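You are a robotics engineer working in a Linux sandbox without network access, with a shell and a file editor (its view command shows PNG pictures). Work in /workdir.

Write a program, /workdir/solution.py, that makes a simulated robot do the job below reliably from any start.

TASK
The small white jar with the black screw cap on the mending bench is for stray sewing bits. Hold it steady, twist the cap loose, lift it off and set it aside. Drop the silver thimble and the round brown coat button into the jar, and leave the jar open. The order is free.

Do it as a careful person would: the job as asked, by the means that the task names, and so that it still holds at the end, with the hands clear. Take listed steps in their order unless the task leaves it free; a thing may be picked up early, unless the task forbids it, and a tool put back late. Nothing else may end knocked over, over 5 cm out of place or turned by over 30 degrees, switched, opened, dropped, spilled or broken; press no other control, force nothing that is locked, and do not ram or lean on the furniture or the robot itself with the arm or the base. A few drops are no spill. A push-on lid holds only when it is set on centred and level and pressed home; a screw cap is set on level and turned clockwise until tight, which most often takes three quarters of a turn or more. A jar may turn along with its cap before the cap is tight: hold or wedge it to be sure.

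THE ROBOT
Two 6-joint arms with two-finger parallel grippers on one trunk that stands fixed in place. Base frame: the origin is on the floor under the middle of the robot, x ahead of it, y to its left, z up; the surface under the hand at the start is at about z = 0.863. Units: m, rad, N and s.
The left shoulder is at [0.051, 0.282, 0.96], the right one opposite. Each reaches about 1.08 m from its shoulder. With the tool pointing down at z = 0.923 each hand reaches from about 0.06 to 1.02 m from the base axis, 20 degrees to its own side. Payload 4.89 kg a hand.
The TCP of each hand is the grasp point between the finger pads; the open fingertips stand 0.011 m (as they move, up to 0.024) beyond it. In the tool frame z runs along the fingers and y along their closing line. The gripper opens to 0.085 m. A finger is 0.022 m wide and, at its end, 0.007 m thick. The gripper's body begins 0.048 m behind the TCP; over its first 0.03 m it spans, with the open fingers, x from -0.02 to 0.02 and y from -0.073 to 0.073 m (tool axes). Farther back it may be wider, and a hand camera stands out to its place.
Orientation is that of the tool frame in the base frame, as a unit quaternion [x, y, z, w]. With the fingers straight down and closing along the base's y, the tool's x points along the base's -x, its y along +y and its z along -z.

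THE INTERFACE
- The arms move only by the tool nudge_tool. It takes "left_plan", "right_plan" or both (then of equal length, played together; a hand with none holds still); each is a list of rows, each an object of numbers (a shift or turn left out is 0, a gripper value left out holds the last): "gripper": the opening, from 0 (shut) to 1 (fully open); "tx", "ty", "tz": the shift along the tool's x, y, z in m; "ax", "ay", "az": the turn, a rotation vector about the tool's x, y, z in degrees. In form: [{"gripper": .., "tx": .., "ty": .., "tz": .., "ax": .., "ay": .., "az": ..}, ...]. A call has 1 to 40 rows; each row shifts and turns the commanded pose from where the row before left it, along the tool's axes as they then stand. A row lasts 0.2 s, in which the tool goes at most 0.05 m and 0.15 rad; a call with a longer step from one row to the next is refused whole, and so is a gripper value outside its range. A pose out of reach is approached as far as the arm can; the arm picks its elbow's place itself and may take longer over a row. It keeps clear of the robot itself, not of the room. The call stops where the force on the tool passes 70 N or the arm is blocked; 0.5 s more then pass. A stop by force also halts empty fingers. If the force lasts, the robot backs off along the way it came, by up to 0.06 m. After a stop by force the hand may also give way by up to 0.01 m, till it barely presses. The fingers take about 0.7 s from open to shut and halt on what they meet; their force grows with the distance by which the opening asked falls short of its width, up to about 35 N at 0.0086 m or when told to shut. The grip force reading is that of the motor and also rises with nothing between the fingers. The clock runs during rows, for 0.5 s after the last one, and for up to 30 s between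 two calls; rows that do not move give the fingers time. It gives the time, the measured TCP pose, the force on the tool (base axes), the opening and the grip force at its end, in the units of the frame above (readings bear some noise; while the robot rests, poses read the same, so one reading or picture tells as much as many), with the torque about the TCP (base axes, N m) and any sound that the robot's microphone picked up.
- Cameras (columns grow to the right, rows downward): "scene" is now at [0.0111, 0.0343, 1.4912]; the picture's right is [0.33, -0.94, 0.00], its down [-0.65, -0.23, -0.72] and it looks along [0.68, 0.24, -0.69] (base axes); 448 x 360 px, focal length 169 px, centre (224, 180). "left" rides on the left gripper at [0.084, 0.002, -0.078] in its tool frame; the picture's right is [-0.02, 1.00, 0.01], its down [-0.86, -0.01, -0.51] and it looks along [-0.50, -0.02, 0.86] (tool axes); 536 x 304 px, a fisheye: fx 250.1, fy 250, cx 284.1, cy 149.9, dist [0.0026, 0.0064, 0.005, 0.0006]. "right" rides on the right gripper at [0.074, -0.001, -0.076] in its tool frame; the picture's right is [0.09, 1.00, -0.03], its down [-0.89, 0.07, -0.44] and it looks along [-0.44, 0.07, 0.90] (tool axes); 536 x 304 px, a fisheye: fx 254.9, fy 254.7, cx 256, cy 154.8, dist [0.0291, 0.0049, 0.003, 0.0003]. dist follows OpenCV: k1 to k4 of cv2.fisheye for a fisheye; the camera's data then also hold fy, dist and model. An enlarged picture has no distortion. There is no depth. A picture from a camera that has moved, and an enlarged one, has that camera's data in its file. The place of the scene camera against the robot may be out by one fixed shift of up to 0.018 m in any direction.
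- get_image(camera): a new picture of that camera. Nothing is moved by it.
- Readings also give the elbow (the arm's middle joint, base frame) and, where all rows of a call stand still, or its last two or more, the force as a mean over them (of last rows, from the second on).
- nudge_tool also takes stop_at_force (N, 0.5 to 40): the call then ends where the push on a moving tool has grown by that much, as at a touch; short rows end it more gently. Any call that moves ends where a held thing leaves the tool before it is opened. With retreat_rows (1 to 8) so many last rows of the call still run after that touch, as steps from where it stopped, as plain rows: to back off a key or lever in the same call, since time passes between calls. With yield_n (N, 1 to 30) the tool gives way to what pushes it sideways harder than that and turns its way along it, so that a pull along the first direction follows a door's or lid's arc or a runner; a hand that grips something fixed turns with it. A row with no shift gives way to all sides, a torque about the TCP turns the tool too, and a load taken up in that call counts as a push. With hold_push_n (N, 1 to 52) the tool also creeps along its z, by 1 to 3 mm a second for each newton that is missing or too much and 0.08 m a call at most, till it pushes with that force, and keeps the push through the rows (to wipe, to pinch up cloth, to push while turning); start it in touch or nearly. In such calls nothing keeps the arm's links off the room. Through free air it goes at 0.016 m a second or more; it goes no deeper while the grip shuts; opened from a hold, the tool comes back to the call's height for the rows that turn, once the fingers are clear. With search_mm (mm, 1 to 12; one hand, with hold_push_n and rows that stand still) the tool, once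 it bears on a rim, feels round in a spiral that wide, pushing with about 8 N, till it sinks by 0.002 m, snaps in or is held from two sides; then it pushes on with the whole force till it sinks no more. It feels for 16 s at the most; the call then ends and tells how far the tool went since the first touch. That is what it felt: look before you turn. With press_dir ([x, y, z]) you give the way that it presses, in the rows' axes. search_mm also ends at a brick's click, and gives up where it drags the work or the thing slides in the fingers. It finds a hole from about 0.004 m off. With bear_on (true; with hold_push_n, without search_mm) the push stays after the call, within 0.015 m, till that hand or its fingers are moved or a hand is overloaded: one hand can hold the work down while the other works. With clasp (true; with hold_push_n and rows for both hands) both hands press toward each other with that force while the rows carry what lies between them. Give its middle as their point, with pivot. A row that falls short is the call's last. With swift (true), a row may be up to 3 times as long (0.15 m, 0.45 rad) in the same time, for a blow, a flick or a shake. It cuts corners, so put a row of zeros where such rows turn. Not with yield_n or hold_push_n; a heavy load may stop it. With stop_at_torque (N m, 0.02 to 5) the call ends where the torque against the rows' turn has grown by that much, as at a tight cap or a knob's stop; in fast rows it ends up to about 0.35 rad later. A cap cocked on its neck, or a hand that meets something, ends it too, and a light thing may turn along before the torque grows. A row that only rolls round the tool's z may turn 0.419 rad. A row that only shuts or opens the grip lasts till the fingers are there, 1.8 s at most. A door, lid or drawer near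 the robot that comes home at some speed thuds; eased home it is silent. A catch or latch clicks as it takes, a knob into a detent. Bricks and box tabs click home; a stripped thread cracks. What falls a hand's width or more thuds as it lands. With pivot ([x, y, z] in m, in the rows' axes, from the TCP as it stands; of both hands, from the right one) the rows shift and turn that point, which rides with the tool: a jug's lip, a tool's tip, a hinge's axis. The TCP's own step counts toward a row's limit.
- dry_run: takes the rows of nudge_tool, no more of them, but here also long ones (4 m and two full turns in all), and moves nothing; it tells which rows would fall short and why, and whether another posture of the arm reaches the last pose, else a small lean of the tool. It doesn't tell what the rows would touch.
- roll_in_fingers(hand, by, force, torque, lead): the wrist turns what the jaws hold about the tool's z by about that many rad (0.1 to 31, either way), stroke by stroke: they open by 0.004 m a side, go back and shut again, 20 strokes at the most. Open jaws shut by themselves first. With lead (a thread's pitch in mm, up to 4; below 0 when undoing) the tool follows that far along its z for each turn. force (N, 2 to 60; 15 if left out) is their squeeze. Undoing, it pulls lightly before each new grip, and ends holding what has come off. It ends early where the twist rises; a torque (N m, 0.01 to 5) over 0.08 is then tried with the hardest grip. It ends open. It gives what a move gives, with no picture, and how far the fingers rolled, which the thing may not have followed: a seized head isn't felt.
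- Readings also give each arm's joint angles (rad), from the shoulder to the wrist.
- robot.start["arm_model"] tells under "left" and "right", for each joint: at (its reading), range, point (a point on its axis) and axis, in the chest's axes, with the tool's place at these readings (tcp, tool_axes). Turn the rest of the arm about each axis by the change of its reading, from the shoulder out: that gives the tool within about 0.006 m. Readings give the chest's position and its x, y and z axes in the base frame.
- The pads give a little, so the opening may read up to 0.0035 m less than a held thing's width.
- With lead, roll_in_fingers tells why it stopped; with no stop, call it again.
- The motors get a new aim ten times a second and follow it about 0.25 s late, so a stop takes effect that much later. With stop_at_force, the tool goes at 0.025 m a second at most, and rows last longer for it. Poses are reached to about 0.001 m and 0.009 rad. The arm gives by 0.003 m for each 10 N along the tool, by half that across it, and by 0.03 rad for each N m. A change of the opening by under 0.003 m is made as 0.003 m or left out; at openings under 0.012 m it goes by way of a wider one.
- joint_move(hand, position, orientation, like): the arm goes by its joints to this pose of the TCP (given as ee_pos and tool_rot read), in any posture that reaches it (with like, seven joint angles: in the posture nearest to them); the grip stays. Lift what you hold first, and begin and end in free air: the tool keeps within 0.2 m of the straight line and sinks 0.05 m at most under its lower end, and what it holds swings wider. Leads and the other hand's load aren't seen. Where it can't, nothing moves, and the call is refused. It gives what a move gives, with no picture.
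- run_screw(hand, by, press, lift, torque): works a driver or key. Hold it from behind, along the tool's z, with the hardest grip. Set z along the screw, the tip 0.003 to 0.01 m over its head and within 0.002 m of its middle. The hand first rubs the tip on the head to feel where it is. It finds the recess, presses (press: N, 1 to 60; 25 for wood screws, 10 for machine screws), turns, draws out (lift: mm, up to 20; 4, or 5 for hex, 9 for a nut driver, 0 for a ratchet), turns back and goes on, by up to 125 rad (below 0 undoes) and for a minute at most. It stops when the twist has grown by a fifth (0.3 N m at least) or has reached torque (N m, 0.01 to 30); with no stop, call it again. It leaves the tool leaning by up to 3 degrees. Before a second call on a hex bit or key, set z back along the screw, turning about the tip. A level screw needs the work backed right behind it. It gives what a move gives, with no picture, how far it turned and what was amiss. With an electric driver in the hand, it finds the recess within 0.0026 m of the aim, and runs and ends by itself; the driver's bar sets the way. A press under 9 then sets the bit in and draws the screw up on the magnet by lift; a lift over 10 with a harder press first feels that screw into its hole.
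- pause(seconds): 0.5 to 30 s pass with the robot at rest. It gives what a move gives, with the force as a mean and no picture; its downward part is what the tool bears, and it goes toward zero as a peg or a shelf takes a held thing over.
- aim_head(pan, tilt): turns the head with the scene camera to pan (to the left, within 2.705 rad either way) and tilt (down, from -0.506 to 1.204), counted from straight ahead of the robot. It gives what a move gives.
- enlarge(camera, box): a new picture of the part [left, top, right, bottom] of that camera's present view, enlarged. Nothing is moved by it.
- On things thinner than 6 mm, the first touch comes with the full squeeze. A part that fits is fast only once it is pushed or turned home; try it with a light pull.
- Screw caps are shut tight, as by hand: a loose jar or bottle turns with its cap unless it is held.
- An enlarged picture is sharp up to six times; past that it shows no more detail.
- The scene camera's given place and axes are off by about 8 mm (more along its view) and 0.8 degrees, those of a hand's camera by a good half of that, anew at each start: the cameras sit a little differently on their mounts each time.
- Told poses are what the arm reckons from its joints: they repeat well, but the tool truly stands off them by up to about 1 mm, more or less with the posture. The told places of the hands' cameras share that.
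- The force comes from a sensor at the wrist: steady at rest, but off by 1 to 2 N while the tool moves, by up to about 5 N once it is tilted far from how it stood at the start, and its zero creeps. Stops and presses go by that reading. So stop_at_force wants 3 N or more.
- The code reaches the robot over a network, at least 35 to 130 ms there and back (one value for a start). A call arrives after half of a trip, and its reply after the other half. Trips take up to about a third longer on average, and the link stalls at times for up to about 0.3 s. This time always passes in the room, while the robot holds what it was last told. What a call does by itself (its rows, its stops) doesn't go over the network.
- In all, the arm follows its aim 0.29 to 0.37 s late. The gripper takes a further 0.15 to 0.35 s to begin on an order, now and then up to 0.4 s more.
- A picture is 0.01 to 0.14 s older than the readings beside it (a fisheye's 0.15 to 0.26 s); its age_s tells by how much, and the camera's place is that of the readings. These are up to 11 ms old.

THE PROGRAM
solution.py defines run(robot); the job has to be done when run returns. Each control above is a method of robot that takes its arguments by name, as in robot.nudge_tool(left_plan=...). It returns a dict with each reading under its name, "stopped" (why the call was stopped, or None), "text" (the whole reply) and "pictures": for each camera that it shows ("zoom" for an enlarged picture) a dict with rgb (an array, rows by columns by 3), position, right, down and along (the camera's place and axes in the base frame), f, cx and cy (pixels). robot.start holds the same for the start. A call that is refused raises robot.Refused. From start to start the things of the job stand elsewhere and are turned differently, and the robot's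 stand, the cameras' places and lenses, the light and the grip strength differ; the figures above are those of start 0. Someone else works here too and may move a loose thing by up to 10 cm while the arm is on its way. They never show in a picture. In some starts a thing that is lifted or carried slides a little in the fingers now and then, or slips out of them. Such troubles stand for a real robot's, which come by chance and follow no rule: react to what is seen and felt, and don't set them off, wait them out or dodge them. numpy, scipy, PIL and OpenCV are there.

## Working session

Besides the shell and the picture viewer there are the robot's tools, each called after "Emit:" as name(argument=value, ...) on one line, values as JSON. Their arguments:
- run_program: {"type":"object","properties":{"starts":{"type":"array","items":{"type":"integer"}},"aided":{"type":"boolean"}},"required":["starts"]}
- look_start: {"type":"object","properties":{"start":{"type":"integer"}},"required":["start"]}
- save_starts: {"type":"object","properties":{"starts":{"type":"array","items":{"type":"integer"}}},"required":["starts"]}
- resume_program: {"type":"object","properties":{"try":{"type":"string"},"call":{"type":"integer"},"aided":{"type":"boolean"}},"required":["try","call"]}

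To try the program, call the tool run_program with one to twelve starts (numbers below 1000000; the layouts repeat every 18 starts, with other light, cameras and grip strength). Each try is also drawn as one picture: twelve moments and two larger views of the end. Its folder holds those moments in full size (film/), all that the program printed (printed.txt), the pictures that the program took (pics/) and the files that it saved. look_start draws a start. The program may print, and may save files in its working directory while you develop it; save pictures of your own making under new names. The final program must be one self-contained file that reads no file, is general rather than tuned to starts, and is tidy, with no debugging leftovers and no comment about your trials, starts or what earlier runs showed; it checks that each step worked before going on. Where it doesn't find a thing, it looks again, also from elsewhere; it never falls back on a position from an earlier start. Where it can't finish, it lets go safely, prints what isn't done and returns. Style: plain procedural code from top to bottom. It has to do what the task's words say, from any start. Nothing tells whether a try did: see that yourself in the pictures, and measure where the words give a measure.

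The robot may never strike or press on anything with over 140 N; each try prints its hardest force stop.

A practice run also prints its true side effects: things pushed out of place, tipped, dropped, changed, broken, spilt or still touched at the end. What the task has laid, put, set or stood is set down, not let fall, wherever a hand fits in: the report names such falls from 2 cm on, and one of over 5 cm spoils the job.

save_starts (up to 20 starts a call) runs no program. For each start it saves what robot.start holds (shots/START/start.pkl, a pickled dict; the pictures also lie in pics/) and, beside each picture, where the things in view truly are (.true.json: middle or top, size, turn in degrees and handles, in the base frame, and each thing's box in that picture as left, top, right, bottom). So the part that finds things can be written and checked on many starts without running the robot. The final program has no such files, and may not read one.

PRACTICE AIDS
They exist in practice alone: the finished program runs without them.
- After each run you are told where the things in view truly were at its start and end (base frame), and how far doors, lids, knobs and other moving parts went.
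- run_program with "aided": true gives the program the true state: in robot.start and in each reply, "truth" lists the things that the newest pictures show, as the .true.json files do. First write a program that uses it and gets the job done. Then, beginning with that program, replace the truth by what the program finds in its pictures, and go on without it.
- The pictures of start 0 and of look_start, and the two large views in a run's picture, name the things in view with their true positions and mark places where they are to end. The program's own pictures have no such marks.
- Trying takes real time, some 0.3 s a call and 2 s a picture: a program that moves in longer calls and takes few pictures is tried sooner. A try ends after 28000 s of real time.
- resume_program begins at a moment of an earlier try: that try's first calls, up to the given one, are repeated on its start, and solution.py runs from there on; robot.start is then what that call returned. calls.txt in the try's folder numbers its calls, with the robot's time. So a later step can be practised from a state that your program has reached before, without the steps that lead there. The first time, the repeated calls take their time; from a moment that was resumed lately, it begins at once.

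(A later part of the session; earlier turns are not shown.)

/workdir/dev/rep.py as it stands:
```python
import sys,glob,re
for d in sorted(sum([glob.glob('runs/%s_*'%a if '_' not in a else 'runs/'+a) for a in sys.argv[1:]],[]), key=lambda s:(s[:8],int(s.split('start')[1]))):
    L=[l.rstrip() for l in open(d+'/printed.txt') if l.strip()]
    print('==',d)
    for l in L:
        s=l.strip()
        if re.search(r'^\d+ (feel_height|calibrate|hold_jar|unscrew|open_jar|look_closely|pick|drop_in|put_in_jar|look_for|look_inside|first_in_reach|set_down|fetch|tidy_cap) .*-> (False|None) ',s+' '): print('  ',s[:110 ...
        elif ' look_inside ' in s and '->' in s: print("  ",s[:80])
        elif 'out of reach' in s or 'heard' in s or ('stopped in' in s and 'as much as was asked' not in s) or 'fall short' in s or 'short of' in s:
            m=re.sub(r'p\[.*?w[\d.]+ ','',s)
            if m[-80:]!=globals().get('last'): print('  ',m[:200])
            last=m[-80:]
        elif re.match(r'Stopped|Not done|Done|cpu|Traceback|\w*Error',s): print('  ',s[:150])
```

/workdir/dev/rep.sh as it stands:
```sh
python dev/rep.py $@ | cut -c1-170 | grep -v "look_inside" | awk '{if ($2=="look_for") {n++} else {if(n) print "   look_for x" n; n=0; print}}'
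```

Emit:
run_program(starts=[54,55,57,62,63,66])

```text
start 54: the program ran to its end; ended at 256 s after 187 calls; force stops 0; side effects: none; picture: runs/019_start54/film.png
truly, at the start (base frame, m): odds jar middle [0.396, 0.011, 0.9], turned -174.0 degrees; thimble middle [0.606, -0.027, 0.873], turned -161.0 degrees; coat button middle [0.264, 0.353, 0.865], turned 66.0 degrees; heat press clamp lever middle [0.733, 0.446, 1.076], turned to 100.0 degrees (shut 0.0, open 100.0); odds jar cap middle [0.396, 0.011, 0.932], turned -174.0 degrees; presser foot lever middle [0.795, 0.294, 1.026], slid to 0.0002 (shut 0.0, open 0.015); thread spool middle [0.512, -0.109, 0.888], turned -137.0 degrees; needle bar middle [0.78, 0.253, 0.992], slid to -0.0 (shut 0.0, open 0.014); iron-on patch middle [0.608, 0.417, 0.864], turned -161.0 degrees; thread spool middle [0.548, -0.233, 0.888], turned -132.0 degrees; iron-on patch middle [0.521, 0.486, 0.864], turned 160.0 degrees; shuttle cover middle [0.711, 0.247, 0.904], turned to -0.0 degrees (shut 0.0, open 80.0); heat press dial middle [0.627, 0.526, 0.894], turned to 0.0 degrees (shut 0.0, open 200.0); cocktail napkin middle [0.592, 0.194, 0.864], its own corners [[0.499, 0.283, 0.864], [0.503, 0.106, 0.864], [0.68, 0.108, 0.864], [0.676, 0.285, 0.864]], 100% lying open; size tab middle [0.496, -0.045, 0.864], turned -120.0 degrees; bobbin winder middle [0.796, -0.026, 1.14], slid to 0.0 (shut 0.0, open 0.014)
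truly, at the end (base frame, m): odds jar middle [0.396, 0.011, 0.9], turned -174.0 degrees; thimble middle [0.391, 0.033, 0.875], turned 104.0 degrees; coat button middle [0.396, 0.011, 0.869], turned 54.0 degrees; thread spool middle [0.548, -0.233, 0.888], turned -132.0 degrees; sewing tape measure middle [0.592, -0.306, 0.87], turned 83.0 degrees; odds jar cap middle [0.394, -0.119, 0.871], turned 76.0 degrees; iron-on patch middle [0.521, 0.486, 0.864], turned 160.0 degrees; thread spool middle [0.512, -0.109, 0.888], turned -137.0 degrees; lint roller middle [0.665, -0.427, 0.889], turned -168.0 degrees; cocktail napkin middle [0.592, 0.194, 0.864], its own corners [[0.499, 0.283, 0.864], [0.503, 0.106, 0.864], [0.68, 0.108, 0.864], [0.676, 0.285, 0.864]], 100% lying open; iron-on patch middle [0.608, 0.417, 0.864], turned -161.0 degrees; heat press clamp lever middle [0.733, 0.446, 1.076], turned to 100.0 degrees (shut 0.0, open 100.0); empty bobbin middle [0.639, -0.211, 0.869], turned 153.0 degrees; shuttle cover middle [0.711, 0.247, 0.904], turned to -0.0 degrees (shut 0.0, open 80.0); size tab middle [0.496, -0.045, 0.864], turned -120.0 degrees; denim offcut middle [0.538, 0.59, 0.865], its own corners [[0.461, 0.656, 0.864], [0.474, 0.519, 0.865], [0.611, 0.527, 0.864], [0.598, 0.664, 0.866]], 100% lying open
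truly, parts that move: heat press clamp lever turns from 0 (shut) to 100 (open) degrees: 100 at the start, 100 to 100 on the way, 100 at the end; presser foot lever slides from 0 (shut) to 15 (open) mm: 0.2 at the start, 0.2 to 0.2 on the way, 0.2 at the end; needle bar slides from 0 (shut) to 14 (open) mm: -0 at the start, -0 to -0 on the way, -0 at the end; shuttle cover turns from 0 (shut) to 80 (open) degrees: -0 at the start, -0 to -0 on the way, -0 at the end; heat press dial turns from 0 (shut) to 200 (open) degrees: 0 at the start, 0 to 0 on the way, 0 at the end; bobbin winder slides from 0 (shut) to 14 (open) mm: 0 at the start, 0 to 0 on the way, 0 at the end; sewing machine run switch turns from -10 (shut) to 10 (open) degrees: -10 at the start, -10 to -10 on the way, -10 at the end; stitch count dial turns from 0 (shut) to 90 (open) degrees: 0 at the start, 0 to 0 on the way, 0 at the end

start 55: the program ran to its end; ended at 257 s after 207 calls; force stops 0; side effects: none; picture: runs/019_start55/film.png
truly, at the start (base frame, m): odds jar middle [0.32, -0.022, 0.888], turned 174.0 degrees; thimble middle [0.383, -0.026, 0.861], turned 12.0 degrees; coat button middle [0.387, 0.013, 0.853], turned -67.0 degrees; bobbin winder middle [0.765, -0.133, 1.129], slid to 0.0 (shut 0.0, open 0.014); sewing machine handwheel middle [0.792, -0.212, 1.062], turned to 0.0 degrees (shut 0.0, open 360.0); sewing machine run switch middle [0.729, -0.144, 0.977], turned to -10.0 degrees (shut -10.0, open 10.0); thread spool middle [0.485, -0.262, 0.877], turned -148.0 degrees; thread spool middle [0.551, -0.176, 0.877], turned -166.0 degrees; empty bobbin middle [0.558, -0.255, 0.858], turned 154.0 degrees; thread tension dial middle [0.744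, 0.071, 1.087], turned to 90.0 degrees (shut 0.0, open 180.0); sewing machine power switch middle [0.704, -0.166, 0.89], turned to -10.0 degrees (shut -10.0, open 10.0); thread spool middle [0.817, -0.055, 1.147], turned 178.0 degrees; empty bobbin middle [0.634, -0.188, 0.858], turned -139.0 degrees; label text dial middle [0.802, -0.394, 0.922], turned to 0.0 degrees (shut 0.0, open 180.0); odds jar cap middle [0.32, -0.022, 0.921], turned 174.0 degrees; sewing tape measure middle [0.49, -0.414, 0.86], turned -68.0 degrees
truly, at the end (base frame, m): odds jar middle [0.319, -0.021, 0.888], turned 173.0 degrees; thimble middle [0.317, -0.005, 0.865], turned 17.0 degrees; coat button middle [0.316, -0.021, 0.857], turned -109.0 degrees; thread spool middle [0.485, -0.262, 0.877], turned -148.0 degrees; odds jar cap middle [0.317, -0.152, 0.859], turned 63.0 degrees; size tab middle [0.405, -0.162, 0.852], turned -59.0 degrees; sewing tape measure middle [0.49, -0.414, 0.86], turned -68.0 degrees; empty bobbin middle [0.558, -0.255, 0.858], turned 154.0 degrees; thread spool middle [0.551, -0.176, 0.877], turned -166.0 degrees; iron-on patch middle [0.577, 0.303, 0.853], turned -114.0 degrees; iron-on patch middle [0.607, 0.38, 0.853], turned -138.0 degrees; lint roller middle [0.619, -0.452, 0.877], turned -115.0 degrees; coat button middle [0.476, -0.044, 0.853], turned 178.0 degrees; denim offcut middle [0.583, 0.51, 0.853], its own corners [[0.514, 0.584, 0.853], [0.511, 0.446, 0.854], [0.648, 0.439, 0.853], [0.651, 0.576, 0.854]], 100% lying open; empty bobbin middle [0.634, -0.188, 0.858], turned -139.0 degrees; heat press dial middle [0.664, 0.435, 0.883], turned to 0.0 degrees (shut 0.0, open 200.0)
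truly, parts that move: bobbin winder slides from 0 (shut) to 14 (open) mm: 0 at the start, 0 to 0 on the way, 0 at the end; sewing machine handwheel turns from 0 (shut) to 360 (open) degrees: 0 at the start, 0 to 0 on the way, 0 at the end; sewing machine run switch turns from -10 (shut) to 10 (open) degrees: -10 at the start, -10 to -10 on the way, -10 at the end; thread tension dial turns from 0 (shut) to 180 (open) degrees: 90 at the start, 90 to 90 on the way, 90 at the end; sewing machine power switch turns from -10 (shut) to 10 (open) degrees: -10 at the start, -10 to -10 on the way, -10 at the end; label text dial turns from 0 (shut) to 180 (open) degrees: 0 at the start, 0 to 0 on the way, 0 at the end; bobbins drawer slides from 0 (shut) to 110 (open) mm: 0 at the start, 0 to 0 on the way, 0 at the end; heat press clamp lever turns from 0 (shut) to 100 (open) degrees: 100 at the start, 100 to 100 on the way, 100 at the end

start 57: the program ran to its end; ended at 218 s after 164 calls; force stops 0; side effects: none; picture: runs/019_start57/film.png
truly, at the start (base frame, m): odds jar middle [0.277, 0.038, 0.891], turned -178.0 degrees; thimble middle [0.372, -0.263, 0.864], turned -79.0 degrees; coat button middle [0.355, 0.365, 0.856], turned -130.0 degrees; thread tension dial middle [0.735, 0.165, 1.089], turned to 90.0 degrees (shut 0.0, open 180.0); bobbin winder middle [0.769, -0.037, 1.131], slid to 0.0 (shut 0.0, open 0.014); thread spool middle [0.496, -0.099, 0.879], turned -177.0 degrees; thread spool middle [0.531, -0.217, 0.879], turned 145.0 degrees; odds jar cap middle [0.277, 0.038, 0.923], turned -178.0 degrees; size tab middle [0.403, -0.081, 0.855], turned -136.0 degrees; sewing machine handwheel middle [0.801, -0.114,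 1.064], turned to 0.0 degrees (shut 0.0, open 360.0); sewing machine run switch middle [0.734, -0.05, 0.979], turned to -10.0 degrees (shut -10.0, open 10.0); empty bobbin middle [0.565, -0.106, 0.86], turned 130.0 degrees; empty bobbin middle [0.591, -0.206, 0.86], turned -132.0 degrees; sewing tape measure middle [0.517, -0.291, 0.862], turned 50.0 degrees; cocktail napkin middle [0.579, 0.195, 0.855], its own corners [[0.491, 0.289, 0.855], [0.485, 0.112, 0.855], [0.662, 0.104, 0.855], [0.668, 0.281, 0.855]], 100% lying open; coat button middle [0.436, 0.033, 0.856], turned -178.0 degrees
truly, at the end (base frame, m): odds jar middle [0.277, 0.038, 0.891], turned -179.0 degrees; thimble middle [0.29, 0.036, 0.866], turned 23.0 degrees; coat button middle [0.265, 0.023, 0.86], turned -137.0 degrees; sewing tape measure middle [0.517, -0.291, 0.862], turned 50.0 degrees; thread spool middle [0.531, -0.217, 0.879], turned 145.0 degrees; odds jar cap middle [0.315, -0.101, 0.862], turned 72.0 degrees; iron-on patch middle [0.499, 0.455, 0.855], turned 159.0 degrees; lint roller middle [0.619, -0.391, 0.88], turned 172.0 degrees; iron-on patch middle [0.564, 0.405, 0.855], turned 177.0 degrees; size tab middle [0.403, -0.081, 0.855], turned -136.0 degrees; thread spool middle [0.496, -0.099, 0.879], turned -177.0 degrees; empty bobbin middle [0.591, -0.206, 0.86], turned -132.0 degrees; cocktail napkin middle [0.579, 0.195, 0.855], its own corners [[0.491, 0.289, 0.855], [0.485, 0.112, 0.855], [0.662, 0.104, 0.855], [0.668, 0.281, 0.855]], 100% lying open; empty bobbin middle [0.565, -0.106, 0.86], turned 130.0 degrees; coat button middle [0.436, 0.033, 0.856], turned -178.0 degrees; heat press clamp lever middle [0.734, 0.439, 1.067], turned to 100.0 degrees (shut 0.0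, open 100.0)
truly, parts that move: thread tension dial turns from 0 (shut) to 180 (open) degrees: 90 at the start, 90 to 90 on the way, 90 at the end; bobbin winder slides from 0 (shut) to 14 (open) mm: 0 at the start, 0 to 0 on the way, 0 at the end; sewing machine handwheel turns from 0 (shut) to 360 (open) degrees: 0 at the start, 0 to 0 on the way, 0 at the end; sewing machine run switch turns from -10 (shut) to 10 (open) degrees: -10 at the start, -10 to -10 on the way, -10 at the end; heat press clamp lever turns from 0 (shut) to 100 (open) degrees: 100 at the start, 100 to 100 on the way, 100 at the end; heat press dial turns from 0 (shut) to 200 (open) degrees: 0 at the start, 0 to 0 on the way, 0 at the end; stitch count dial turns from 0 (shut) to 90 (open) degrees: 0 at the start, 0 to 0 on the way, 0 at the end; sewing machine power switch turns from -10 (shut) to 10 (open) degrees: -10 at the start, -10 to -10 on the way, -10 at the end

start 62: the program ran to its end; ended at 242 s after 211 calls; force stops 0; side effects: none; picture: runs/019_start62/film.png
truly, at the start (base frame, m): odds jar middle [0.393, -0.001, 0.896], turned -171.0 degrees; thimble middle [0.327, -0.191, 0.87], turned -131.0 degrees; coat button middle [0.305, -0.037, 0.861], turned 19.0 degrees; thread tension dial middle [0.728, 0.153, 1.095], turned to 90.0 degrees (shut 0.0, open 180.0); lint roller middle [0.635, -0.387, 0.886], turned 133.0 degrees; sewing machine handwheel middle [0.792, -0.127, 1.07], turned to 0.0 degrees (shut 0.0, open 360.0); odds jar cap middle [0.393, -0.001, 0.929], turned -171.0 degrees; sewing tape measure middle [0.49, -0.335, 0.867], turned -85.0 degrees; bobbin winder middle [0.761, -0.05, 1.137], slid to 0.0 (shut 0.0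, open 0.014); thread spool middle [0.489, -0.17, 0.885], turned -178.0 degrees; empty bobbin middle [0.58, -0.203, 0.866], turned -168.0 degrees; thread spool middle [0.502, -0.119, 0.885], turned -133.0 degrees; empty bobbin middle [0.635, -0.186, 0.866], turned -123.0 degrees; sewing machine run switch middle [0.726, -0.062, 0.985], turned to -10.0 degrees (shut -10.0, open 10.0); label text dial middle [0.812, -0.308, 0.93], turned to 0.0 degrees (shut 0.0, open 180.0); thread spool middle [0.808, 0.032, 1.155], turned -179.0 degrees
truly, at the end (base frame, m): odds jar middle [0.392, -0.001, 0.896], turned -172.0 degrees; thimble middle [0.389, 0.0, 0.877], turned -140.0 degrees; coat button middle [0.389, 0.0, 0.865], turned 18.0 degrees; sewing tape measure middle [0.49, -0.335, 0.867], turned -85.0 degrees; thread spool middle [0.489, -0.17, 0.885], turned -178.0 degrees; iron-on patch middle [0.533, 0.399, 0.861], turned -179.0 degrees; odds jar cap middle [0.393, -0.134, 0.867], turned 75.0 degrees; lint roller middle [0.635, -0.387, 0.886], turned 133.0 degrees; thread spool middle [0.502, -0.119, 0.885], turned -133.0 degrees; empty bobbin middle [0.58, -0.203, 0.866], turned -168.0 degrees; iron-on patch middle [0.593, 0.409, 0.861], turned -167.0 degrees; cocktail napkin middle [0.572, 0.183, 0.861], its own corners [[0.485, 0.278, 0.861], [0.477, 0.101, 0.861], [0.655, 0.092, 0.861], [0.662, 0.269, 0.861]], 100% lying open; heat press clamp lever middle [0.729, 0.426, 1.073], turned to 100.0 degrees (shut 0.0, open 100.0); thread tension dial middle [0.728, 0.153, 1.095], turned to 90.0 degrees (shut 0.0, open 180.0); empty bobbin middle [0.635, -0.186, 0.866], turned -123.0 degrees; heat press dial middle [0.628, 0.512, 0.891], turned to 0.0 degrees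 (shut 0.0, open 200.0)
truly, parts that move: thread tension dial turns from 0 (shut) to 180 (open) degrees: 90 at the start, 90 to 90 on the way, 90 at the end; sewing machine handwheel turns from 0 (shut) to 360 (open) degrees: 0 at the start, 0 to 0 on the way, 0 at the end; bobbin winder slides from 0 (shut) to 14 (open) mm: 0 at the start, 0 to 0 on the way, 0 at the end; sewing machine run switch turns from -10 (shut) to 10 (open) degrees: -10 at the start, -10 to -10 on the way, -10 at the end; label text dial turns from 0 (shut) to 180 (open) degrees: 0 at the start, 0 to 0 on the way, 0 at the end; heat press clamp lever turns from 0 (shut) to 100 (open) degrees: 100 at the start, 100 to 100 on the way, 100 at the end; heat press dial turns from 0 (shut) to 200 (open) degrees: 0 at the start, 0 to 0 on the way, 0 at the end; stitch count dial turns from 0 (shut) to 90 (open) degrees: 0 at the start, 0 to 0 on the way, 0 at the end

start 63: the program ran to its end; ended at 229 s after 158 calls; force stops 0; side effects: none; picture: runs/019_start63/film.png
truly, at the start (base frame, m): odds jar middle [0.364, 0.016, 0.904], turned -174.0 degrees; thimble middle [0.447, -0.209, 0.877], turned -28.0 degrees; coat button middle [0.3, 0.296, 0.869], turned -26.0 degrees; thread spool middle [0.551, -0.203, 0.893], turned -168.0 degrees; bobbin winder middle [0.791, -0.028, 1.145], slid to 0.0 (shut 0.0, open 0.014); thread spool middle [0.583, -0.091, 0.893], turned -154.0 degrees; thread tension dial middle [0.751, 0.173, 1.103], turned to 90.0 degrees (shut 0.0, open 180.0); sewing machine handwheel middle [0.825, -0.104, 1.078], turned to 0.0 degrees (shut 0.0, open 360.0); odds jar cap middle [0.364, 0.016, 0.937], turned -174.0 degrees; sewing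 tape measure middle [0.614, -0.279, 0.875], turned -165.0 degrees; empty bobbin middle [0.648, -0.202, 0.874], turned 165.0 degrees; sewing machine run switch middle [0.756, -0.042, 0.993], turned to -10.0 degrees (shut -10.0, open 10.0); size tab middle [0.537, -0.074, 0.869], turned -69.0 degrees; empty bobbin middle [0.669, -0.116, 0.874], turned 139.0 degrees; lint roller middle [0.612, -0.447, 0.894], turned 152.0 degrees; sewing machine power switch middle [0.732, -0.066, 0.906], turned to -10.0 degrees (shut -10.0, open 10.0)
truly, at the end (base frame, m): odds jar middle [0.364, 0.016, 0.904], turned -174.0 degrees; thimble middle [0.361, 0.013, 0.884], turned -29.0 degrees; coat button middle [0.366, 0.018, 0.873], turned -41.0 degrees; odds jar cap middle [0.363, -0.114, 0.875], turned 76.0 degrees; thread spool middle [0.551, -0.203, 0.893], turned -168.0 degrees; lint roller middle [0.612, -0.447, 0.894], turned 152.0 degrees; sewing tape measure middle [0.614, -0.279, 0.875], turned -165.0 degrees; cocktail napkin middle [0.594, 0.199, 0.869], its own corners [[0.503, 0.29, 0.869], [0.502, 0.113, 0.869], [0.68, 0.11, 0.869], [0.681, 0.287, 0.869]], 100% lying open; iron-on patch middle [0.564, 0.497, 0.869], turned -167.0 degrees; heat press clamp lever middle [0.742, 0.447, 1.081], turned to 100.0 degrees (shut 0.0, open 100.0); thread spool middle [0.583, -0.091, 0.893], turned -154.0 degrees; iron-on patch middle [0.65, 0.403, 0.869], turned 172.0 degrees; size tab middle [0.537, -0.074, 0.869], turned -69.0 degrees; empty bobbin middle [0.648, -0.202, 0.874], turned 165.0 degrees; thread tension dial middle [0.751, 0.173, 1.103], turned to 90.0 degrees (shut 0.0, open 180.0); folded glasses middle [0.593, -0.577, 0.889], turned -125.0 degrees
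truly, parts that move: bobbin winder slides from 0 (shut) to 14 (open) mm: 0 at the start, 0 to 0 on the way, 0 at the end; thread tension dial turns from 0 (shut) to 180 (open) degrees: 90 at the start, 90 to 90 on the way, 90 at the end; sewing machine handwheel turns from 0 (shut) to 360 (open) degrees: 0 at the start, 0 to 0 on the way, 0 at the end; sewing machine run switch turns from -10 (shut) to 10 (open) degrees: -10 at the start, -10 to -10 on the way, -10 at the end; sewing machine power switch turns from -10 (shut) to 10 (open) degrees: -10 at the start, -10 to -10 on the way, -10 at the end; heat press clamp lever turns from 0 (shut) to 100 (open) degrees: 100 at the start, 100 to 100 on the way, 100 at the end; shuttle cover turns from 0 (shut) to 80 (open) degrees: -0 at the start, -0 to -0 on the way, -0 at the end; stitch count dial turns from 0 (shut) to 90 (open) degrees: 0 at the start, 0 to 0 on the way, 0 at the end

start 66: the program ran to its end; ended at 219 s after 156 calls; force stops 0; side effects: none; picture: runs/019_start66/film.png
truly, at the start (base frame, m): odds jar middle [0.289, -0.006, 0.906], turned 171.0 degrees; thimble middle [0.37, -0.106, 0.879], turned -18.0 degrees; coat button middle [0.475, 0.206, 0.871], turned -158.0 degrees; bobbin winder middle [0.776, -0.127, 1.146], slid to 0.0 (shut 0.0, open 0.014); sewing machine handwheel middle [0.797, -0.208, 1.079], turned to 0.0 degrees (shut 0.0, open 360.0); thread spool middle [0.493, -0.258, 0.894], turned -139.0 degrees; sewing machine run switch middle [0.739, -0.135, 0.994], turned to -10.0 degrees (shut -10.0, open 10.0); empty bobbin middle [0.604, -0.28, 0.875], turned 161.0 degrees; thread spool middle [0.518, -0.148, 0.894], turned 140.0 degrees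; empty bobbin middle [0.56, -0.193, 0.875], turned 167.0 degrees; sewing tape measure middle [0.509, -0.326, 0.877], turned -100.0 degrees; sewing machine power switch middle [0.712, -0.155, 0.907], turned to -10.0 degrees (shut -10.0, open 10.0); lint roller middle [0.568, -0.431, 0.895], turned -143.0 degrees; thread tension dial middle [0.771, 0.078, 1.104], turned to 90.0 degrees (shut 0.0, open 180.0); label text dial middle [0.791, -0.391, 0.939], turned to 0.0 degrees (shut 0.0, open 180.0); thread spool middle [0.834, -0.053, 1.164], turned 174.0 degrees
truly, at the end (base frame, m): odds jar middle [0.289, -0.008, 0.906], turned 175.0 degrees; thimble middle [0.289, 0.012, 0.885], turned -21.0 degrees; coat button middle [0.29, -0.005, 0.875], turned -152.0 degrees; odds jar cap middle [0.313, -0.17, 0.877], turned 61.0 degrees; thread spool middle [0.493, -0.258, 0.894], turned -139.0 degrees; sewing tape measure middle [0.509, -0.326, 0.877], turned -100.0 degrees; lint roller middle [0.568, -0.431, 0.895], turned -143.0 degrees; thread spool middle [0.518, -0.148, 0.894], turned 140.0 degrees; empty bobbin middle [0.56, -0.193, 0.875], turned 167.0 degrees; empty bobbin middle [0.604, -0.28, 0.875], turned 161.0 degrees; size tab middle [0.421, -0.013, 0.87], turned -137.0 degrees; iron-on patch middle [0.645, 0.355, 0.87], turned -139.0 degrees; coat button middle [0.457, -0.011, 0.871], turned 174.0 degrees; folded glasses middle [0.482, -0.639, 0.89], turned -89.0 degrees; iron-on patch middle [0.652, 0.427, 0.87], turned 149.0 degrees
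truly, parts that move: bobbin winder slides from 0 (shut) to 14 (open) mm: 0 at the start, 0 to 0 on the way, 0 at the end; sewing machine handwheel turns from 0 (shut) to 360 (open) degrees: 0 at the start, 0 to 0 on the way, 0 at the end; sewing machine run switch turns from -10 (shut) to 10 (open) degrees: -10 at the start, -10 to -10 on the way, -10 at the end; sewing machine power switch turns from -10 (shut) to 10 (open) degrees: -10 at the start, -10 to -10 on the way, -10 at the end; thread tension dial turns from 0 (shut) to 180 (open) degrees: 90 at the start, 90 to 90 on the way, 90 at the end; label text dial turns from 0 (shut) to 180 (open) degrees: 0 at the start, 0 to 0 on the way, 0 at the end; stitch count dial turns from 0 (shut) to 90 (open) degrees: 0 at the start, 0 to 0 on the way, 0 at the end; heat press clamp lever turns from 0 (shut) to 100 (open) degrees: 100 at the start, 100 to 100 on the way, 100 at the end
```

```bash
cd /workdir; sh dev/rep.sh 019; wc -l dev/main.py; ls runs | tail -8
```

```text
== runs/019_start54
   212 pick  right thimble fit(thimble 0.81 [ 0.609  -0.0259  0.8621]) list0 -> False
   Done: the thimble and the button are in the open jar.
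   cpu 9
== runs/019_start55
   look_for x1
   213 pick  right thimble fit(thimble 0.72 [ 0.3831 -0.0255  0.8514]) list0 -> False
   Done: the thimble and the button are in the open jar.
   cpu 10
== runs/019_start57
   Done: the thimble and the button are in the open jar.
   cpu 8
== runs/019_start62
   look_for x1
   200 pick  right thimble fit(thimble 0.75 [ 0.3291 -0.1913  0.8595]) list0 -> False
   Done: the thimble and the button are in the open jar.
   cpu 10
== runs/019_start63
   Done: the thimble and the button are in the open jar.
   cpu 7
== runs/019_start66
   Done: the thimble and the button are in the open jar.
   cpu 7
910 dev/main.py
018_start25
018_start27
019_start54
019_start55
019_start57
019_start62
019_start63
019_start66
```

```bash
cd /workdir; sed -n 1,520p dev/main.py
```

```text
"""Opens the jar, sets its cap aside and drops the thimble and the brown coat button into it.

The left hand holds the jar from the side while the right one unscrews the cap from above.
Things are found by fitting the edges of their round shapes to enlarged pictures, and
heights by touch. Lengths are in metres, angles in degrees.
"""
import cv2
import numpy as np
from scipy.spatial.transform import Rotation

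UP = np.array([0.0, 0.0, 1.0])
SIDES = {"left": 1, "right": -1}
CAMERA_AXES = ("right", "down", "along")

ROUGH_BENCH = 0.863   # the stated height of the bench, used until the first touch
JAR_HEIGHT = 0.077    # with its cap on
RIM_HEIGHT = 0.073
JAR_RADIUS = 0.036
CAP_HEIGHT = 0.015
CAP_DEPTH = 0.013     # how far the fingertips reach down the side of the cap
CAP_PITCH = 0.0035
SWING = 50            # a stroke turns the cap from this far on one side of the left hand to the other
HOLD_HEIGHT = 0.033   # where the left hand takes the jar
HOLD_TILT = 15
HOVER = 0.13          # at this height the hand and its load pass over the jar
LOOKOUT = 0.28        # height of a hand that surveys the bench
REACH = 0.86          # of a hand that points straight down, from its arm's base

# Each shape lists its parts from the top down; a part is the hull of (height, radius) rings.
SHAPES = {
    "shut jar": [[(0.058, 0.0307), (0.0765, 0.0307)], [(0.004, 0.036), (0.042, 0.036)]],
    "open jar": [[(0.073, 0.025)], [(0.073, 0.0278)], [(0.057, 0.0305), (0.063, 0.0298)],
                 [(0.004, 0.036), (0.042, 0.036)]],
    "cap": [[(0.0005, 0.0305), (0.0145, 0.0305)]],
    "thimble": [[(0.0003, 0.0087), (0.0158, 0.0068), (0.0183, 0.0056), (0.0194, 0.003)]],
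    "button": [[(0.0012, 0.0118), (0.0025, 0.0117)]],
    "bobbin": [[(0.012, 0.0032)], [(0.0115, 0.01)], [(0.001, 0.0098)]],
}
UPRIGHT = [UP]
ANY_WAY_UP = [UP, -UP] + [np.array([np.cos(a), np.sin(a), -0.14]) / np.hypot(1, 0.14)
                          for a in np.radians(np.arange(0, 360, 10))]
HELD_WIDTHS = {"jar": (0.064, 0.079), "cap": (0.057, 0.067), "thimble": (0.009, 0.024), "button": (0.018, 0.027)}
# The opening that straddles a thing, and how far the hand comes off the bench before it shuts.
PICKING = {"cap": (0.08, 0.008), "thimble": (0.036, 0.005), "button": (0.036, 0.0005)}


# ---------------------------------------------------------------- pictures

def unit(v):
    return v / np.linalg.norm(v)


def apart(a, b):
    """Level distance between points."""
    return np.linalg.norm((a - b)[..., :2], axis=-1)


def project(cam, points):
    """Pixel positions of base-frame points in a pinhole or fisheye picture."""
    x, y, z = ((points - cam["position"]) @ cam[axis] for axis in CAMERA_AXES)
    if cam.get("model") == "fisheye":
        r = np.hypot(x, y) + 1e-9
        angle = np.arctan2(r, z)
        gain = angle * np.polyval([*cam["dist"][::-1], 1], angle ** 2) / r
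    else:
        gain = 1 / np.maximum(z, 1e-3)
    return np.stack([cam["cx"] + cam["f"] * x * gain, cam["cy"] + cam.get("fy", cam["f"]) * y * gain], -1)


def sample(pic, points):
    """The picture's log colours at a grid of points, and which of the points it shows."""
    uv = project(pic, points).astype(np.float32)
    rgb = pic["rgb"].astype(np.float32)
    height, width = rgb.shape[:2]
    shown = ((uv >= 0) & (uv <= (width - 1, height - 1))).all(-1)
    stride = np.median(np.linalg.norm(np.diff(uv, axis=1), axis=-1))
    if 1.5 < stride < 20:
        rgb = cv2.GaussianBlur(rgb, (0, 0), 0.35 * stride)
    return np.log(cv2.remap(rgb, uv, None, cv2.INTER_LINEAR, borderMode=cv2.BORDER_REPLICATE) + 15), shown


def level_grid(centre, half, cell):
    steps = np.arange(-half, half, cell)
    return centre + np.stack(np.meshgrid(steps, steps, [0.0], indexing="ij"), -1)[:, :, 0]


def polar_grid(centre, radii):
    turn = np.radians(np.arange(0, 360, 10))[:, None, None]
    return centre + radii[None, :, None] * (np.cos(turn) * (1, 0, 0) + np.sin(turn) * (0, 1, 0))


def close_up(pic, centre, half, pixel):
    """Redraws a picture as an upright pinhole view that looks straight at centre."""
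    along = unit(centre - pic["position"])
    right = unit(np.cross(along, UP + (1e-6, 0, 0)))
    down = np.cross(along, right)
    n = int(half / pixel)
    steps = np.arange(-n, n + 1) * pixel
    image, shown = sample(pic, centre + steps[None, :, None] * right + steps[:, None, None] * down)
    return dict(position=pic["position"], along=along, right=right, down=down, cx=n, cy=n,
                f=np.linalg.norm(centre - pic["position"]) / pixel, image=image, shown=shown)


def slopes(image, blur):
    return np.gradient(cv2.GaussianBlur(image, (0, 0), blur), axis=(0, 1))


def edge_maps(view):
    """For each of 16 directions: how clearly, from 0 to 1, a pixel lies on a sharp edge across it."""
    gy, gx = slopes(view["image"], 1.0)
    channel = np.argmax(gx ** 2 + gy ** 2, -1)[..., None]
    gx, gy = (np.take_along_axis(g, channel, -1)[..., 0] for g in (gx, gy))
    size = np.hypot(gx, gy) + 1e-6
    sharp = size - 0.7 * np.hypot(*slopes(view["image"], 3.0)).max(-1)
    ridge = size / cv2.dilate(size, np.ones((3, 3))) * np.clip((sharp - 0.004) / 0.012, 0, 1) * view["shown"]
    return [ridge * cv2.pow((gx * np.cos(a) + gy * np.sin(a)) / size, 8)
            for a in np.arange(16, dtype=np.float32) * np.float32(np.pi / 16)]


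def solid(shape, axis):
    """Points on each part of a shape that rests on the origin with its axis as given."""
    side = unit(np.cross(axis, (0.6, 0.5, 0.4)))
    turn = np.radians(np.arange(0, 360, 7.5))[:, None]
    circle = np.cos(turn) * side + np.sin(turn) * np.cross(axis, side)
    parts = [np.vstack([h * axis + r * circle for h, r in rings]) for rings in SHAPES[shape]]
    if axis[2] < 1:
        body = np.vstack(parts)
        parts = [part - [*(axis[:2] * (body @ axis).max() / 2), body[:, 2].min()] for part in parts]
    return parts


def outline(view, parts):
    """Rows of (column, row, direction of 16) along the edges that no earlier part hides."""
    hulls, found = [], []
    for part in parts:
        hull = cv2.convexHull(project(view, part).astype(np.float32))[:, 0]
        loop = np.vstack([hull, hull[:1]])
        length = np.r_[0, np.cumsum(np.linalg.norm(np.diff(loop, axis=0), axis=1))]
        at = np.linspace(0, length[-1], int(length[-1] / 3) + 1, endpoint=False)
        points = np.c_[np.interp(at, length, loop[:, 0]), np.interp(at, length, loop[:, 1])]
        way = np.roll(points, -1, 0) - np.roll(points, 1, 0)
        normals = np.arctan2(way[:, 0], -way[:, 1]) * 16 / np.pi
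        found += [(u, v, normal) for (u, v), normal in zip(points, normals)
                  if all(cv2.pointPolygonTest(cover, (u, v), True) < -1.5 for cover in hulls)]
        hulls.append(hull)
    return np.round(found).astype(int)


def match(pic, shape, guess, reach, axes=UPRIGHT):
    """The best fit of a shape's edges within reach of guess; its score runs from 0 to 1."""
    size = np.vstack(SHAPES[shape]).max(0)
    if size[1] > 0.02:
        pixel, scales = 0.0007, np.arange(0.86, 1.15, 0.02)
    else:
        pixel, scales = 0.0004, np.arange(0.91, 1.1, 0.03)
    best = dict(place=guess)
    for window in (reach, 4 * pixel):
        place, n = best["place"], int(window / pixel)
        view = close_up(pic, place + UP * size[0] / 2, window + np.hypot(*size) + 0.01, pixel)
        edges = edge_maps(view)
        best = dict(score=-1)
        for axis in axes:
            parts = solid(shape, axis)
            middle = parts[0].mean(0)
            for scale in scales:
                points = outline(view, [place + middle + scale * (part - middle) for part in parts])
                points[:, :2] = np.clip(points[:, :2], n, 2 * view["cx"] - n)
                votes = sum(edges[k % 16][v - n:v + n + 1, u - n:u + n + 1] for u, v, k in points)
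                _, score, _, shift = cv2.minMaxLoc(votes / len(points))
                if score > best["score"]:
                    u, v = project(view, place + middle) + shift - n - view["cx"]
                    ray = unit(view["f"] * view["along"] + u * view["right"] + v * view["down"])
                    hit = view["position"] + ray * (place + middle - view["position"])[2] / ray[2]
                    best = dict(shape=shape, score=score, place=hit - middle, ray=ray, axis=axis)
        axes = [best["axis"]]
    return best


def darkness(pic, place):
    """How much darker a button's rim is than the bench round it; its face may be pale with glare."""
    rim, _ = sample(pic, polar_grid(place + UP * 0.002, np.arange(0.007, 0.012, 0.0003)))
    bench, _ = sample(pic, polar_grid(place, np.arange(0.016, 0.022, 0.0006)))
    return np.median(bench.mean(-1)) - np.median(rim.mean(-1).min(1))


def recognise(pic, name, guess, reach, fallen):
    """The fit of the cap, the thimble or the brown button near guess, or None if it is something else."""
    fit = match(pic, name, guess, reach, ANY_WAY_UP if fallen and name == "thimble" else UPRIGHT)
    if fit["score"] < (0.6 if fit["axis"] is UP else 0.53):
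        return None
    if name == "cap":
        return fit
    if name == "button" and (fit["score"] < 0.66 or darkness(pic, fit["place"]) < 0.55):
        return None
    rivals = [match(pic, other, fit["place"], 0.008) for other in ("thimble", "button", "bobbin") if other != name]
    limit = fit["score"] - 0.1 if name == "button" else min(fit["score"] - 0.07, 0.64)
    return fit if all(rival["score"] < limit for rival in rivals) else None


def contents(pic, floor):
    """Which things a view from straight above shows on the jar's floor.

    The thimble may lie anyhow, so it is told by the edges that aren't the button's outline or its faint groove.
    """
    disc = match(pic, "button", floor, 0.026)
    button = disc["score"] > 0.5 and darkness(pic, disc["place"]) > 0.45
    points = level_grid(floor, 0.032, 0.0005)
    red = cv2.morphologyEx(sample(pic, points)[0], cv2.MORPH_CLOSE, np.ones((5, 5)))[..., 0]
    edges = np.hypot(*slopes(red, 1.5)) * (apart(points, floor) < 0.028)
    from_button = apart(points, disc["place"]) if button else np.inf
    others = (edges > 0.04) & (from_button > 0.0145) | (edges > 0.07) & (from_button < 0.0095)
    return {"button": button, "thimble": others.sum() > 110}


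def like_bench(image, known):
    """Where a top view has about the colour of the lighter half of its known part."""
    light = image.mean(-1)
    change = image - np.median(image[known & (light >= np.median(light[known]) - 0.1)], axis=0)
    shade = change.mean(-1)
    return (np.linalg.norm(change - shade[..., None], axis=-1) < 0.22) & (np.abs(shade) < 0.6)


def ring_values(values, cells):
    """For each cell of a map, twelve values on a ring round it, from the lowest up."""
    return np.sort([np.roll(values, (round(cells * np.cos(a)), round(cells * np.sin(a))), (0, 1))
                    for a in np.radians(np.arange(0, 360, 30))], axis=0)


def peaks(points, values):
    """The grid points where a map has a clear peak, the highest first."""
    found = (values == cv2.dilate(values, np.ones((11, 11)))) & (values > 0.1)
    return list(points[found][np.argsort(-values[found])])


def dark_discs(pic, centre):
    """Places at the height of centre that are as dark and as wide as the cap or the jar's mouth."""
    points = level_grid(centre, 0.48, 0.006)
    image, shown = sample(pic, points)
    red = image[..., 0]
    inner = cv2.GaussianBlur(cv2.dilate(red, np.ones((3, 3))), (0, 0), 1.0)
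    return peaks(points, (ring_values(red, 8)[1] - inner) * shown)


def specks(pic, centre):
    """Places where something as small as a button stands out from the bench."""
    points = level_grid(centre, 0.55, 0.0022)
    image, shown = sample(pic, points + UP * 0.005)
    around = cv2.medianBlur((image * 45).astype(np.uint8), 35).astype(np.float32) / 45
    odd = cv2.GaussianBlur(np.linalg.norm(image - around, axis=-1), (0, 0), 2.2)
    on_bench = shown & like_bench(around, shown) & (np.abs(points[..., 0] - centre[0]) < 0.42)
    return peaks(points, (odd - 1.5 * ring_values(odd, 11)[7]) * on_bench)


def bare_bench(pics, points, centre):
    """Which points of a level grid at least one of the pictures shows as bare bench."""
    bare = np.zeros(points.shape[:2], bool)
    for pic in pics:
        image, shown = sample(pic, points)
        known = shown & (apart(points, centre) < 0.15)
        if known.any():
            steep = np.hypot(*slopes(image, 1.0)).max(-1) > 0.07
            plain = (shown & like_bench(image, known) & ~steep).astype(np.uint8)
            _, patches = cv2.connectedComponents(plain, connectivity=4)
            bare |= (patches > 0) & (np.bincount(patches[known], minlength=patches.max() + 1)[patches] > 400)
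    return bare


# ---------------------------------------------------------------- arms

def tool_axes(yaw, tilt):
    """The tool's axes with its camera side toward yaw and its fingers tilt below level."""
    return Rotation.from_euler("ZYZ", [yaw, 90 + tilt, 180], degrees=True).as_matrix()


def tool_pose(rig, hand):
    return np.array(rig["now"][hand + "_ee_pos"]), Rotation.from_quat(rig["now"][hand + "_tool_rot"]).as_matrix()


def measured_aim(rig, hand):
    """The hand's measured pose as (x, y, z, yaw, tilt)."""
    position, axes = tool_pose(rig, hand)
    yaw, tilt = np.degrees([np.arctan2(axes[0, 1], -axes[1, 1]), np.arctan2(-axes[2, 2], axes[2, 0])])
    return np.r_[position, yaw % 360, tilt]


def tip_reach(width):
    """How far the fingertips stand beyond the TCP at an opening."""
    return np.interp(width, (0.022, 0.03, 0.04, 0.061, 0.085), (0.024, 0.0236, 0.0224, 0.0188, 0.011))


def aim_for_tips(point, yaw, tilt, width):
    """The (x, y, z, yaw, tilt) that brings the lowest part of the fingertips to a point."""
    axes = tool_axes(yaw, tilt)
    to_low_corner = -np.sign(90 - tilt) * axes[:, 0] * (0.0095, 0.0095, 0.011)
    return np.r_[point - to_low_corner - axes[:, 2] * tip_reach(width), yaw, tilt]


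def plan_rows(start, goal, step):
    """Rows that take the tool straight from one (x, y, z, yaw, tilt) to another."""
    change = goal - start
    count = int(max(np.linalg.norm(change[:3]) / step, np.linalg.norm(change[3:]) / 8)) + 1
    way = np.linspace(start, goal, count + 1)
    rows = []
    for a, b in zip(way, way[1:]):
        back = tool_axes(*a[3:]).T
        turn = Rotation.from_matrix(back @ tool_axes(*b[3:])).as_rotvec(degrees=True)
        rows.append(dict(zip(("tx", "ty", "tz", "ax", "ay", "az"), np.r_[back @ (b - a)[:3], turn].tolist())))
    return rows


def move(rig, hand, goal, step=0.04, touch=None):
    """Moves a hand straight to (x, y, z), with a new yaw and tilt if given.

    False if it didn't get there, as after a touch of that force.
    """
    start = rig["aim"][hand]
    goal = np.r_[goal, start[len(goal):]]
    if np.allclose(start, goal):
        return True
    rows = plan_rows(start, goal, step) + ([] if touch else [{"tz": 0.0}] * 2)
    options = {"stop_at_force": touch} if touch else {}
    for first in range(0, len(rows), 40):
        rig["now"] = rig["robot"].nudge_tool(**{hand + "_plan": rows[first:first + 40]}, **options)
        stopped, short = rig["now"]["stopped"], "out of reach" in rig["now"]["text"]
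        if stopped or short:
            break
    weights = np.array([1, 1, 1, 0.002, 0.002])
    measured = measured_aim(rig, hand)
    way = (goal - start) * weights
    share = (measured - start) * weights @ way / (way @ way) if stopped else 1
    on_line = start + share * (goal - start)
    strayed = np.linalg.norm((measured - on_line) * weights) > (0.003 if short else 0.012)
    rig["aim"][hand] = measured if strayed else on_line
    return not (strayed or stopped)


def shift(rig, hand, by, **options):
    return move(rig, hand, rig["aim"][hand][:3] + by, **options)


def rise(rig, hand, **options):
    """Takes a hand straight up to where it passes over the loose things."""
    return shift(rig, hand, UP * max(0.0, rig["bench"] + HOVER - rig["aim"][hand][2]), **options)


def set_grip(rig, hand, width):
    rig["now"] = rig["robot"].nudge_tool(**{hand + "_plan": [{"gripper": min(1.0, width / 0.085)}]})


def opening(rig, hand):
    return rig["now"][hand + "_gripper_width"]


def holds(rig, hand, name):
    return HELD_WIDTHS[name][0] < opening(rig, hand) < HELD_WIDTHS[name][1]


def let_go(rig, hand):
    """Parts the fingers a little, takes the hand straight up and opens it wide."""
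    set_grip(rig, hand, opening(rig, hand) + 0.012)
    rig["now"] = rig["robot"].pause(seconds=0.5)
    rig["taken from"].pop(hand, None)
    rise(rig, hand, step=0.02)
    set_grip(rig, hand, 0.085)


def first_in_reach(rig, hand, ways):
    """The first of the ways, each a list of (x, y, z, yaw, tilt), that the arm can follow; else None."""
    for way in ways:
        rows = [row for a, b in zip([rig["aim"][hand], *way], way) for row in plan_rows(a, b, 0.2)]
        if "fall short" not in rig["robot"].dry_run(**{hand + "_plan": rows[:40]})["text"]:
            return way
    return None


def park(rig, *hands):
    """Sends hands to their own sides, where they are out of the way and overlook the bench."""
    x, y, _ = rig["jar"].round(2)
    for hand in hands:
        side, height = SIDES[hand], HOVER if hand in rig["taken from"] else LOOKOUT
        rise(rig, hand)
        move(rig, hand, (np.clip(x, 0.32, 0.62), side * max(0.32, side * y + 0.3), rig["bench"] + height, 180, 80))


# ---------------------------------------------------------------- looking

def picture(rig, camera, centre=None, half=0.0):
    """A picture with corrected camera data: the whole view, or enlarged round centre (None if out of view)."""
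    robot, error = rig["robot"], rig["camera error"][camera]
    cam = rig["cameras"][camera]
    if camera in SIDES:
        position, axes = tool_pose(rig, camera)
        cam = dict(cam, position=position + axes @ cam["position"], **{a: axes @ cam[a] for a in CAMERA_AXES})
        error = axes @ error
    if centre is None:
        pic = robot.get_image(camera=camera)["pictures"][camera]
    else:
        size = np.array(cam["rgb"].shape[1::-1])
        middle = project(cam, centre - error)
        if (middle < 4).any() or (middle > size - 4).any():
            return None
        span = max(1.15 * half * cam["f"] / np.linalg.norm(centre - cam["position"]), size[0] / 13)
        box = np.r_[np.maximum(middle - span, 0), np.minimum(middle + span, size)]
        pic = robot.enlarge(camera=camera, box=box.astype(int).tolist())["pictures"]["zoom"]
    return dict(pic, position=pic["position"] + error)


def viewpoints(rig):
    """Yields the camera to look with: first with the hands parked, then from other places."""
    park(rig, *SIDES)
    yield from ("scene", "right", "left")
    for hand, side in SIDES.items():
        if hand not in rig["taken from"]:
            x, _, z = rig["aim"][hand][:3]
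            for aside, tilt in ((0.3, 110), (0.08, 105), (0.03, 70)):
                move(rig, hand, (x, rig["jar"][1] + side * aside, z, 180, tilt))
                yield hand
            park(rig, hand)


def sight_jar(rig, camera, guess, reach):
    """The better fit of the shut and the open jar near guess."""
    pic = picture(rig, camera, guess + UP * 0.06, 0.055 + reach)
    if pic is None:
        return dict(shape=None, score=0)
    return max((match(pic, shape, guess, reach) for shape in ("shut jar", "open jar")), key=lambda fit: fit["score"])


def find_jar(rig):
    """Searches the bench for the jar and notes its place."""
    for camera in viewpoints(rig):
        tops = dark_discs(picture(rig, camera), np.array([0.5, 0.0, rig["bench"] + RIM_HEIGHT]))
        for guess in [rig["jar"]] + [top - UP * RIM_HEIGHT for top in tops[:14]]:
            fit = sight_jar(rig, camera, guess, 0.035)
            if fit["score"] > 0.62:
                rig["jar"] = fit["place"]
                park(rig, *SIDES)
                return
    raise RuntimeError("the jar isn't to be seen standing on the bench")


def track_jar(rig, hand, reach=0.012):
    """Updates the jar's place from a hand's camera. Returns its fit, or None if it has gone."""
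    fit = sight_jar(rig, hand, rig["jar"], reach)
    if fit["score"] < 0.42:
        return None
    rig["jar"] = fit["place"]
    return fit


def past_jar(rig, place, eye):
    """How far from the jar's axis the line of sight to a place passes."""
    ray = eye - place
    return apart(np.linspace(place, place + ray * JAR_HEIGHT / ray[2], 8), rig["jar"]).min()


def look_for(rig, camera, name, hint, fallen):
    """Looks for a thing wherever one camera has a steep view of the bare bench, beginning near hint."""
    jar, whole = rig["jar"], picture(rig, camera)
    radius = np.vstack(SHAPES[name])[:, 1].max()
    points = level_grid(jar, 0.6, 0.003)
    bare = bare_bench([whole], points, jar)

    def in_plain_view(place):
        around = bare[np.abs(apart(points, place) - radius - 0.02) < 0.015]
        return (past_jar(rig, place, whole["position"]) > 0.028 and unit(whole["position"] - place)[2] > 0.5
                and around.sum() > 0.3 * around.size)

    if name == "cap":
        places = [top - UP * CAP_HEIGHT for top in dark_discs(whole, jar + UP * CAP_HEIGHT)]
    else:
        places = specks(whole, jar + (0.05, 0, 0))
    beside_jar = polar_grid(jar, np.array([JAR_RADIUS + radius + 0.008]))[::4, 0]
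    places = list(filter(in_plain_view, [*beside_jar, *places[:60]]))[:32]
    for place in sorted(places, key=lambda place: apart(place, hint)):
        pic = picture(rig, camera, place, radius + 0.035)
        fit = pic and recognise(pic, name, place, 0.02, fallen)
        if (fit and in_plain_view(fit["place"]) and (fit["score"] > 0.6 or apart(place, hint) < 0.13)
                and sum(apart(fit["place"], wrong) < 0.02 for wrong in rig["mistaken"][name]) < 2):
            return fit
    return None


def search(rig, name, hint, fallen):
    """Searches the whole bench for the cap, the thimble or the button. Returns its fit, or None."""
    for camera in viewpoints(rig):
        fit = look_for(rig, camera, name, hint, fallen)
        if fit:
            return fit
    return None


# ---------------------------------------------------------------- getting ready

def set_up(robot):
    """The record of what is known about the robot and the bench."""
    rig = {"robot": robot, "now": robot.start, "bench": ROUGH_BENCH, "jar": np.array([0.4, 0.0, ROUGH_BENCH]),
           "cap": None, "cap freed": False, "blocked holds": 0, "inside": {}, "taken from": {},
           "mistaken": {name: [] for name in PICKING}, "aim": {}, "base": {}, "cameras": {},
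           "camera error": {camera: np.zeros(3) for camera in ("scene", *SIDES)}}
    for hand in SIDES:
        position, axes = tool_pose(rig, hand)
        cam = robot.start["pictures"][hand]
        rig["cameras"][hand] = dict(cam, position=axes.T @ (cam["position"] - position),
                                    **{a: axes.T @ cam[a] for a in CAMERA_AXES})
        rig["aim"][hand] = measured_aim(rig, hand)
        rig["base"][hand] = np.add(robot.start["chest position"], robot.start["arm_model"][hand]["point"][0])
    robot.aim_head(pan=0.0, tilt=0.9)
    robot.pause(seconds=0.5)
    rig["cameras"]["scene"] = robot.get_image(camera="scene")["pictures"]["scene"]
    return rig


def feel_height(rig):
    """Touches the top of the cap, which gives the heights of the jar and the bench."""
    move(rig, "right", np.r_[rig["jar"] + UP * (HOVER + 0.04), 180, 90])
    if not track_jar(rig, "right", 0.045):
        return False
    set_grip(rig, "right", 0.02)
    top = rig["jar"] + UP * (JAR_HEIGHT + tip_reach(0.02))
```

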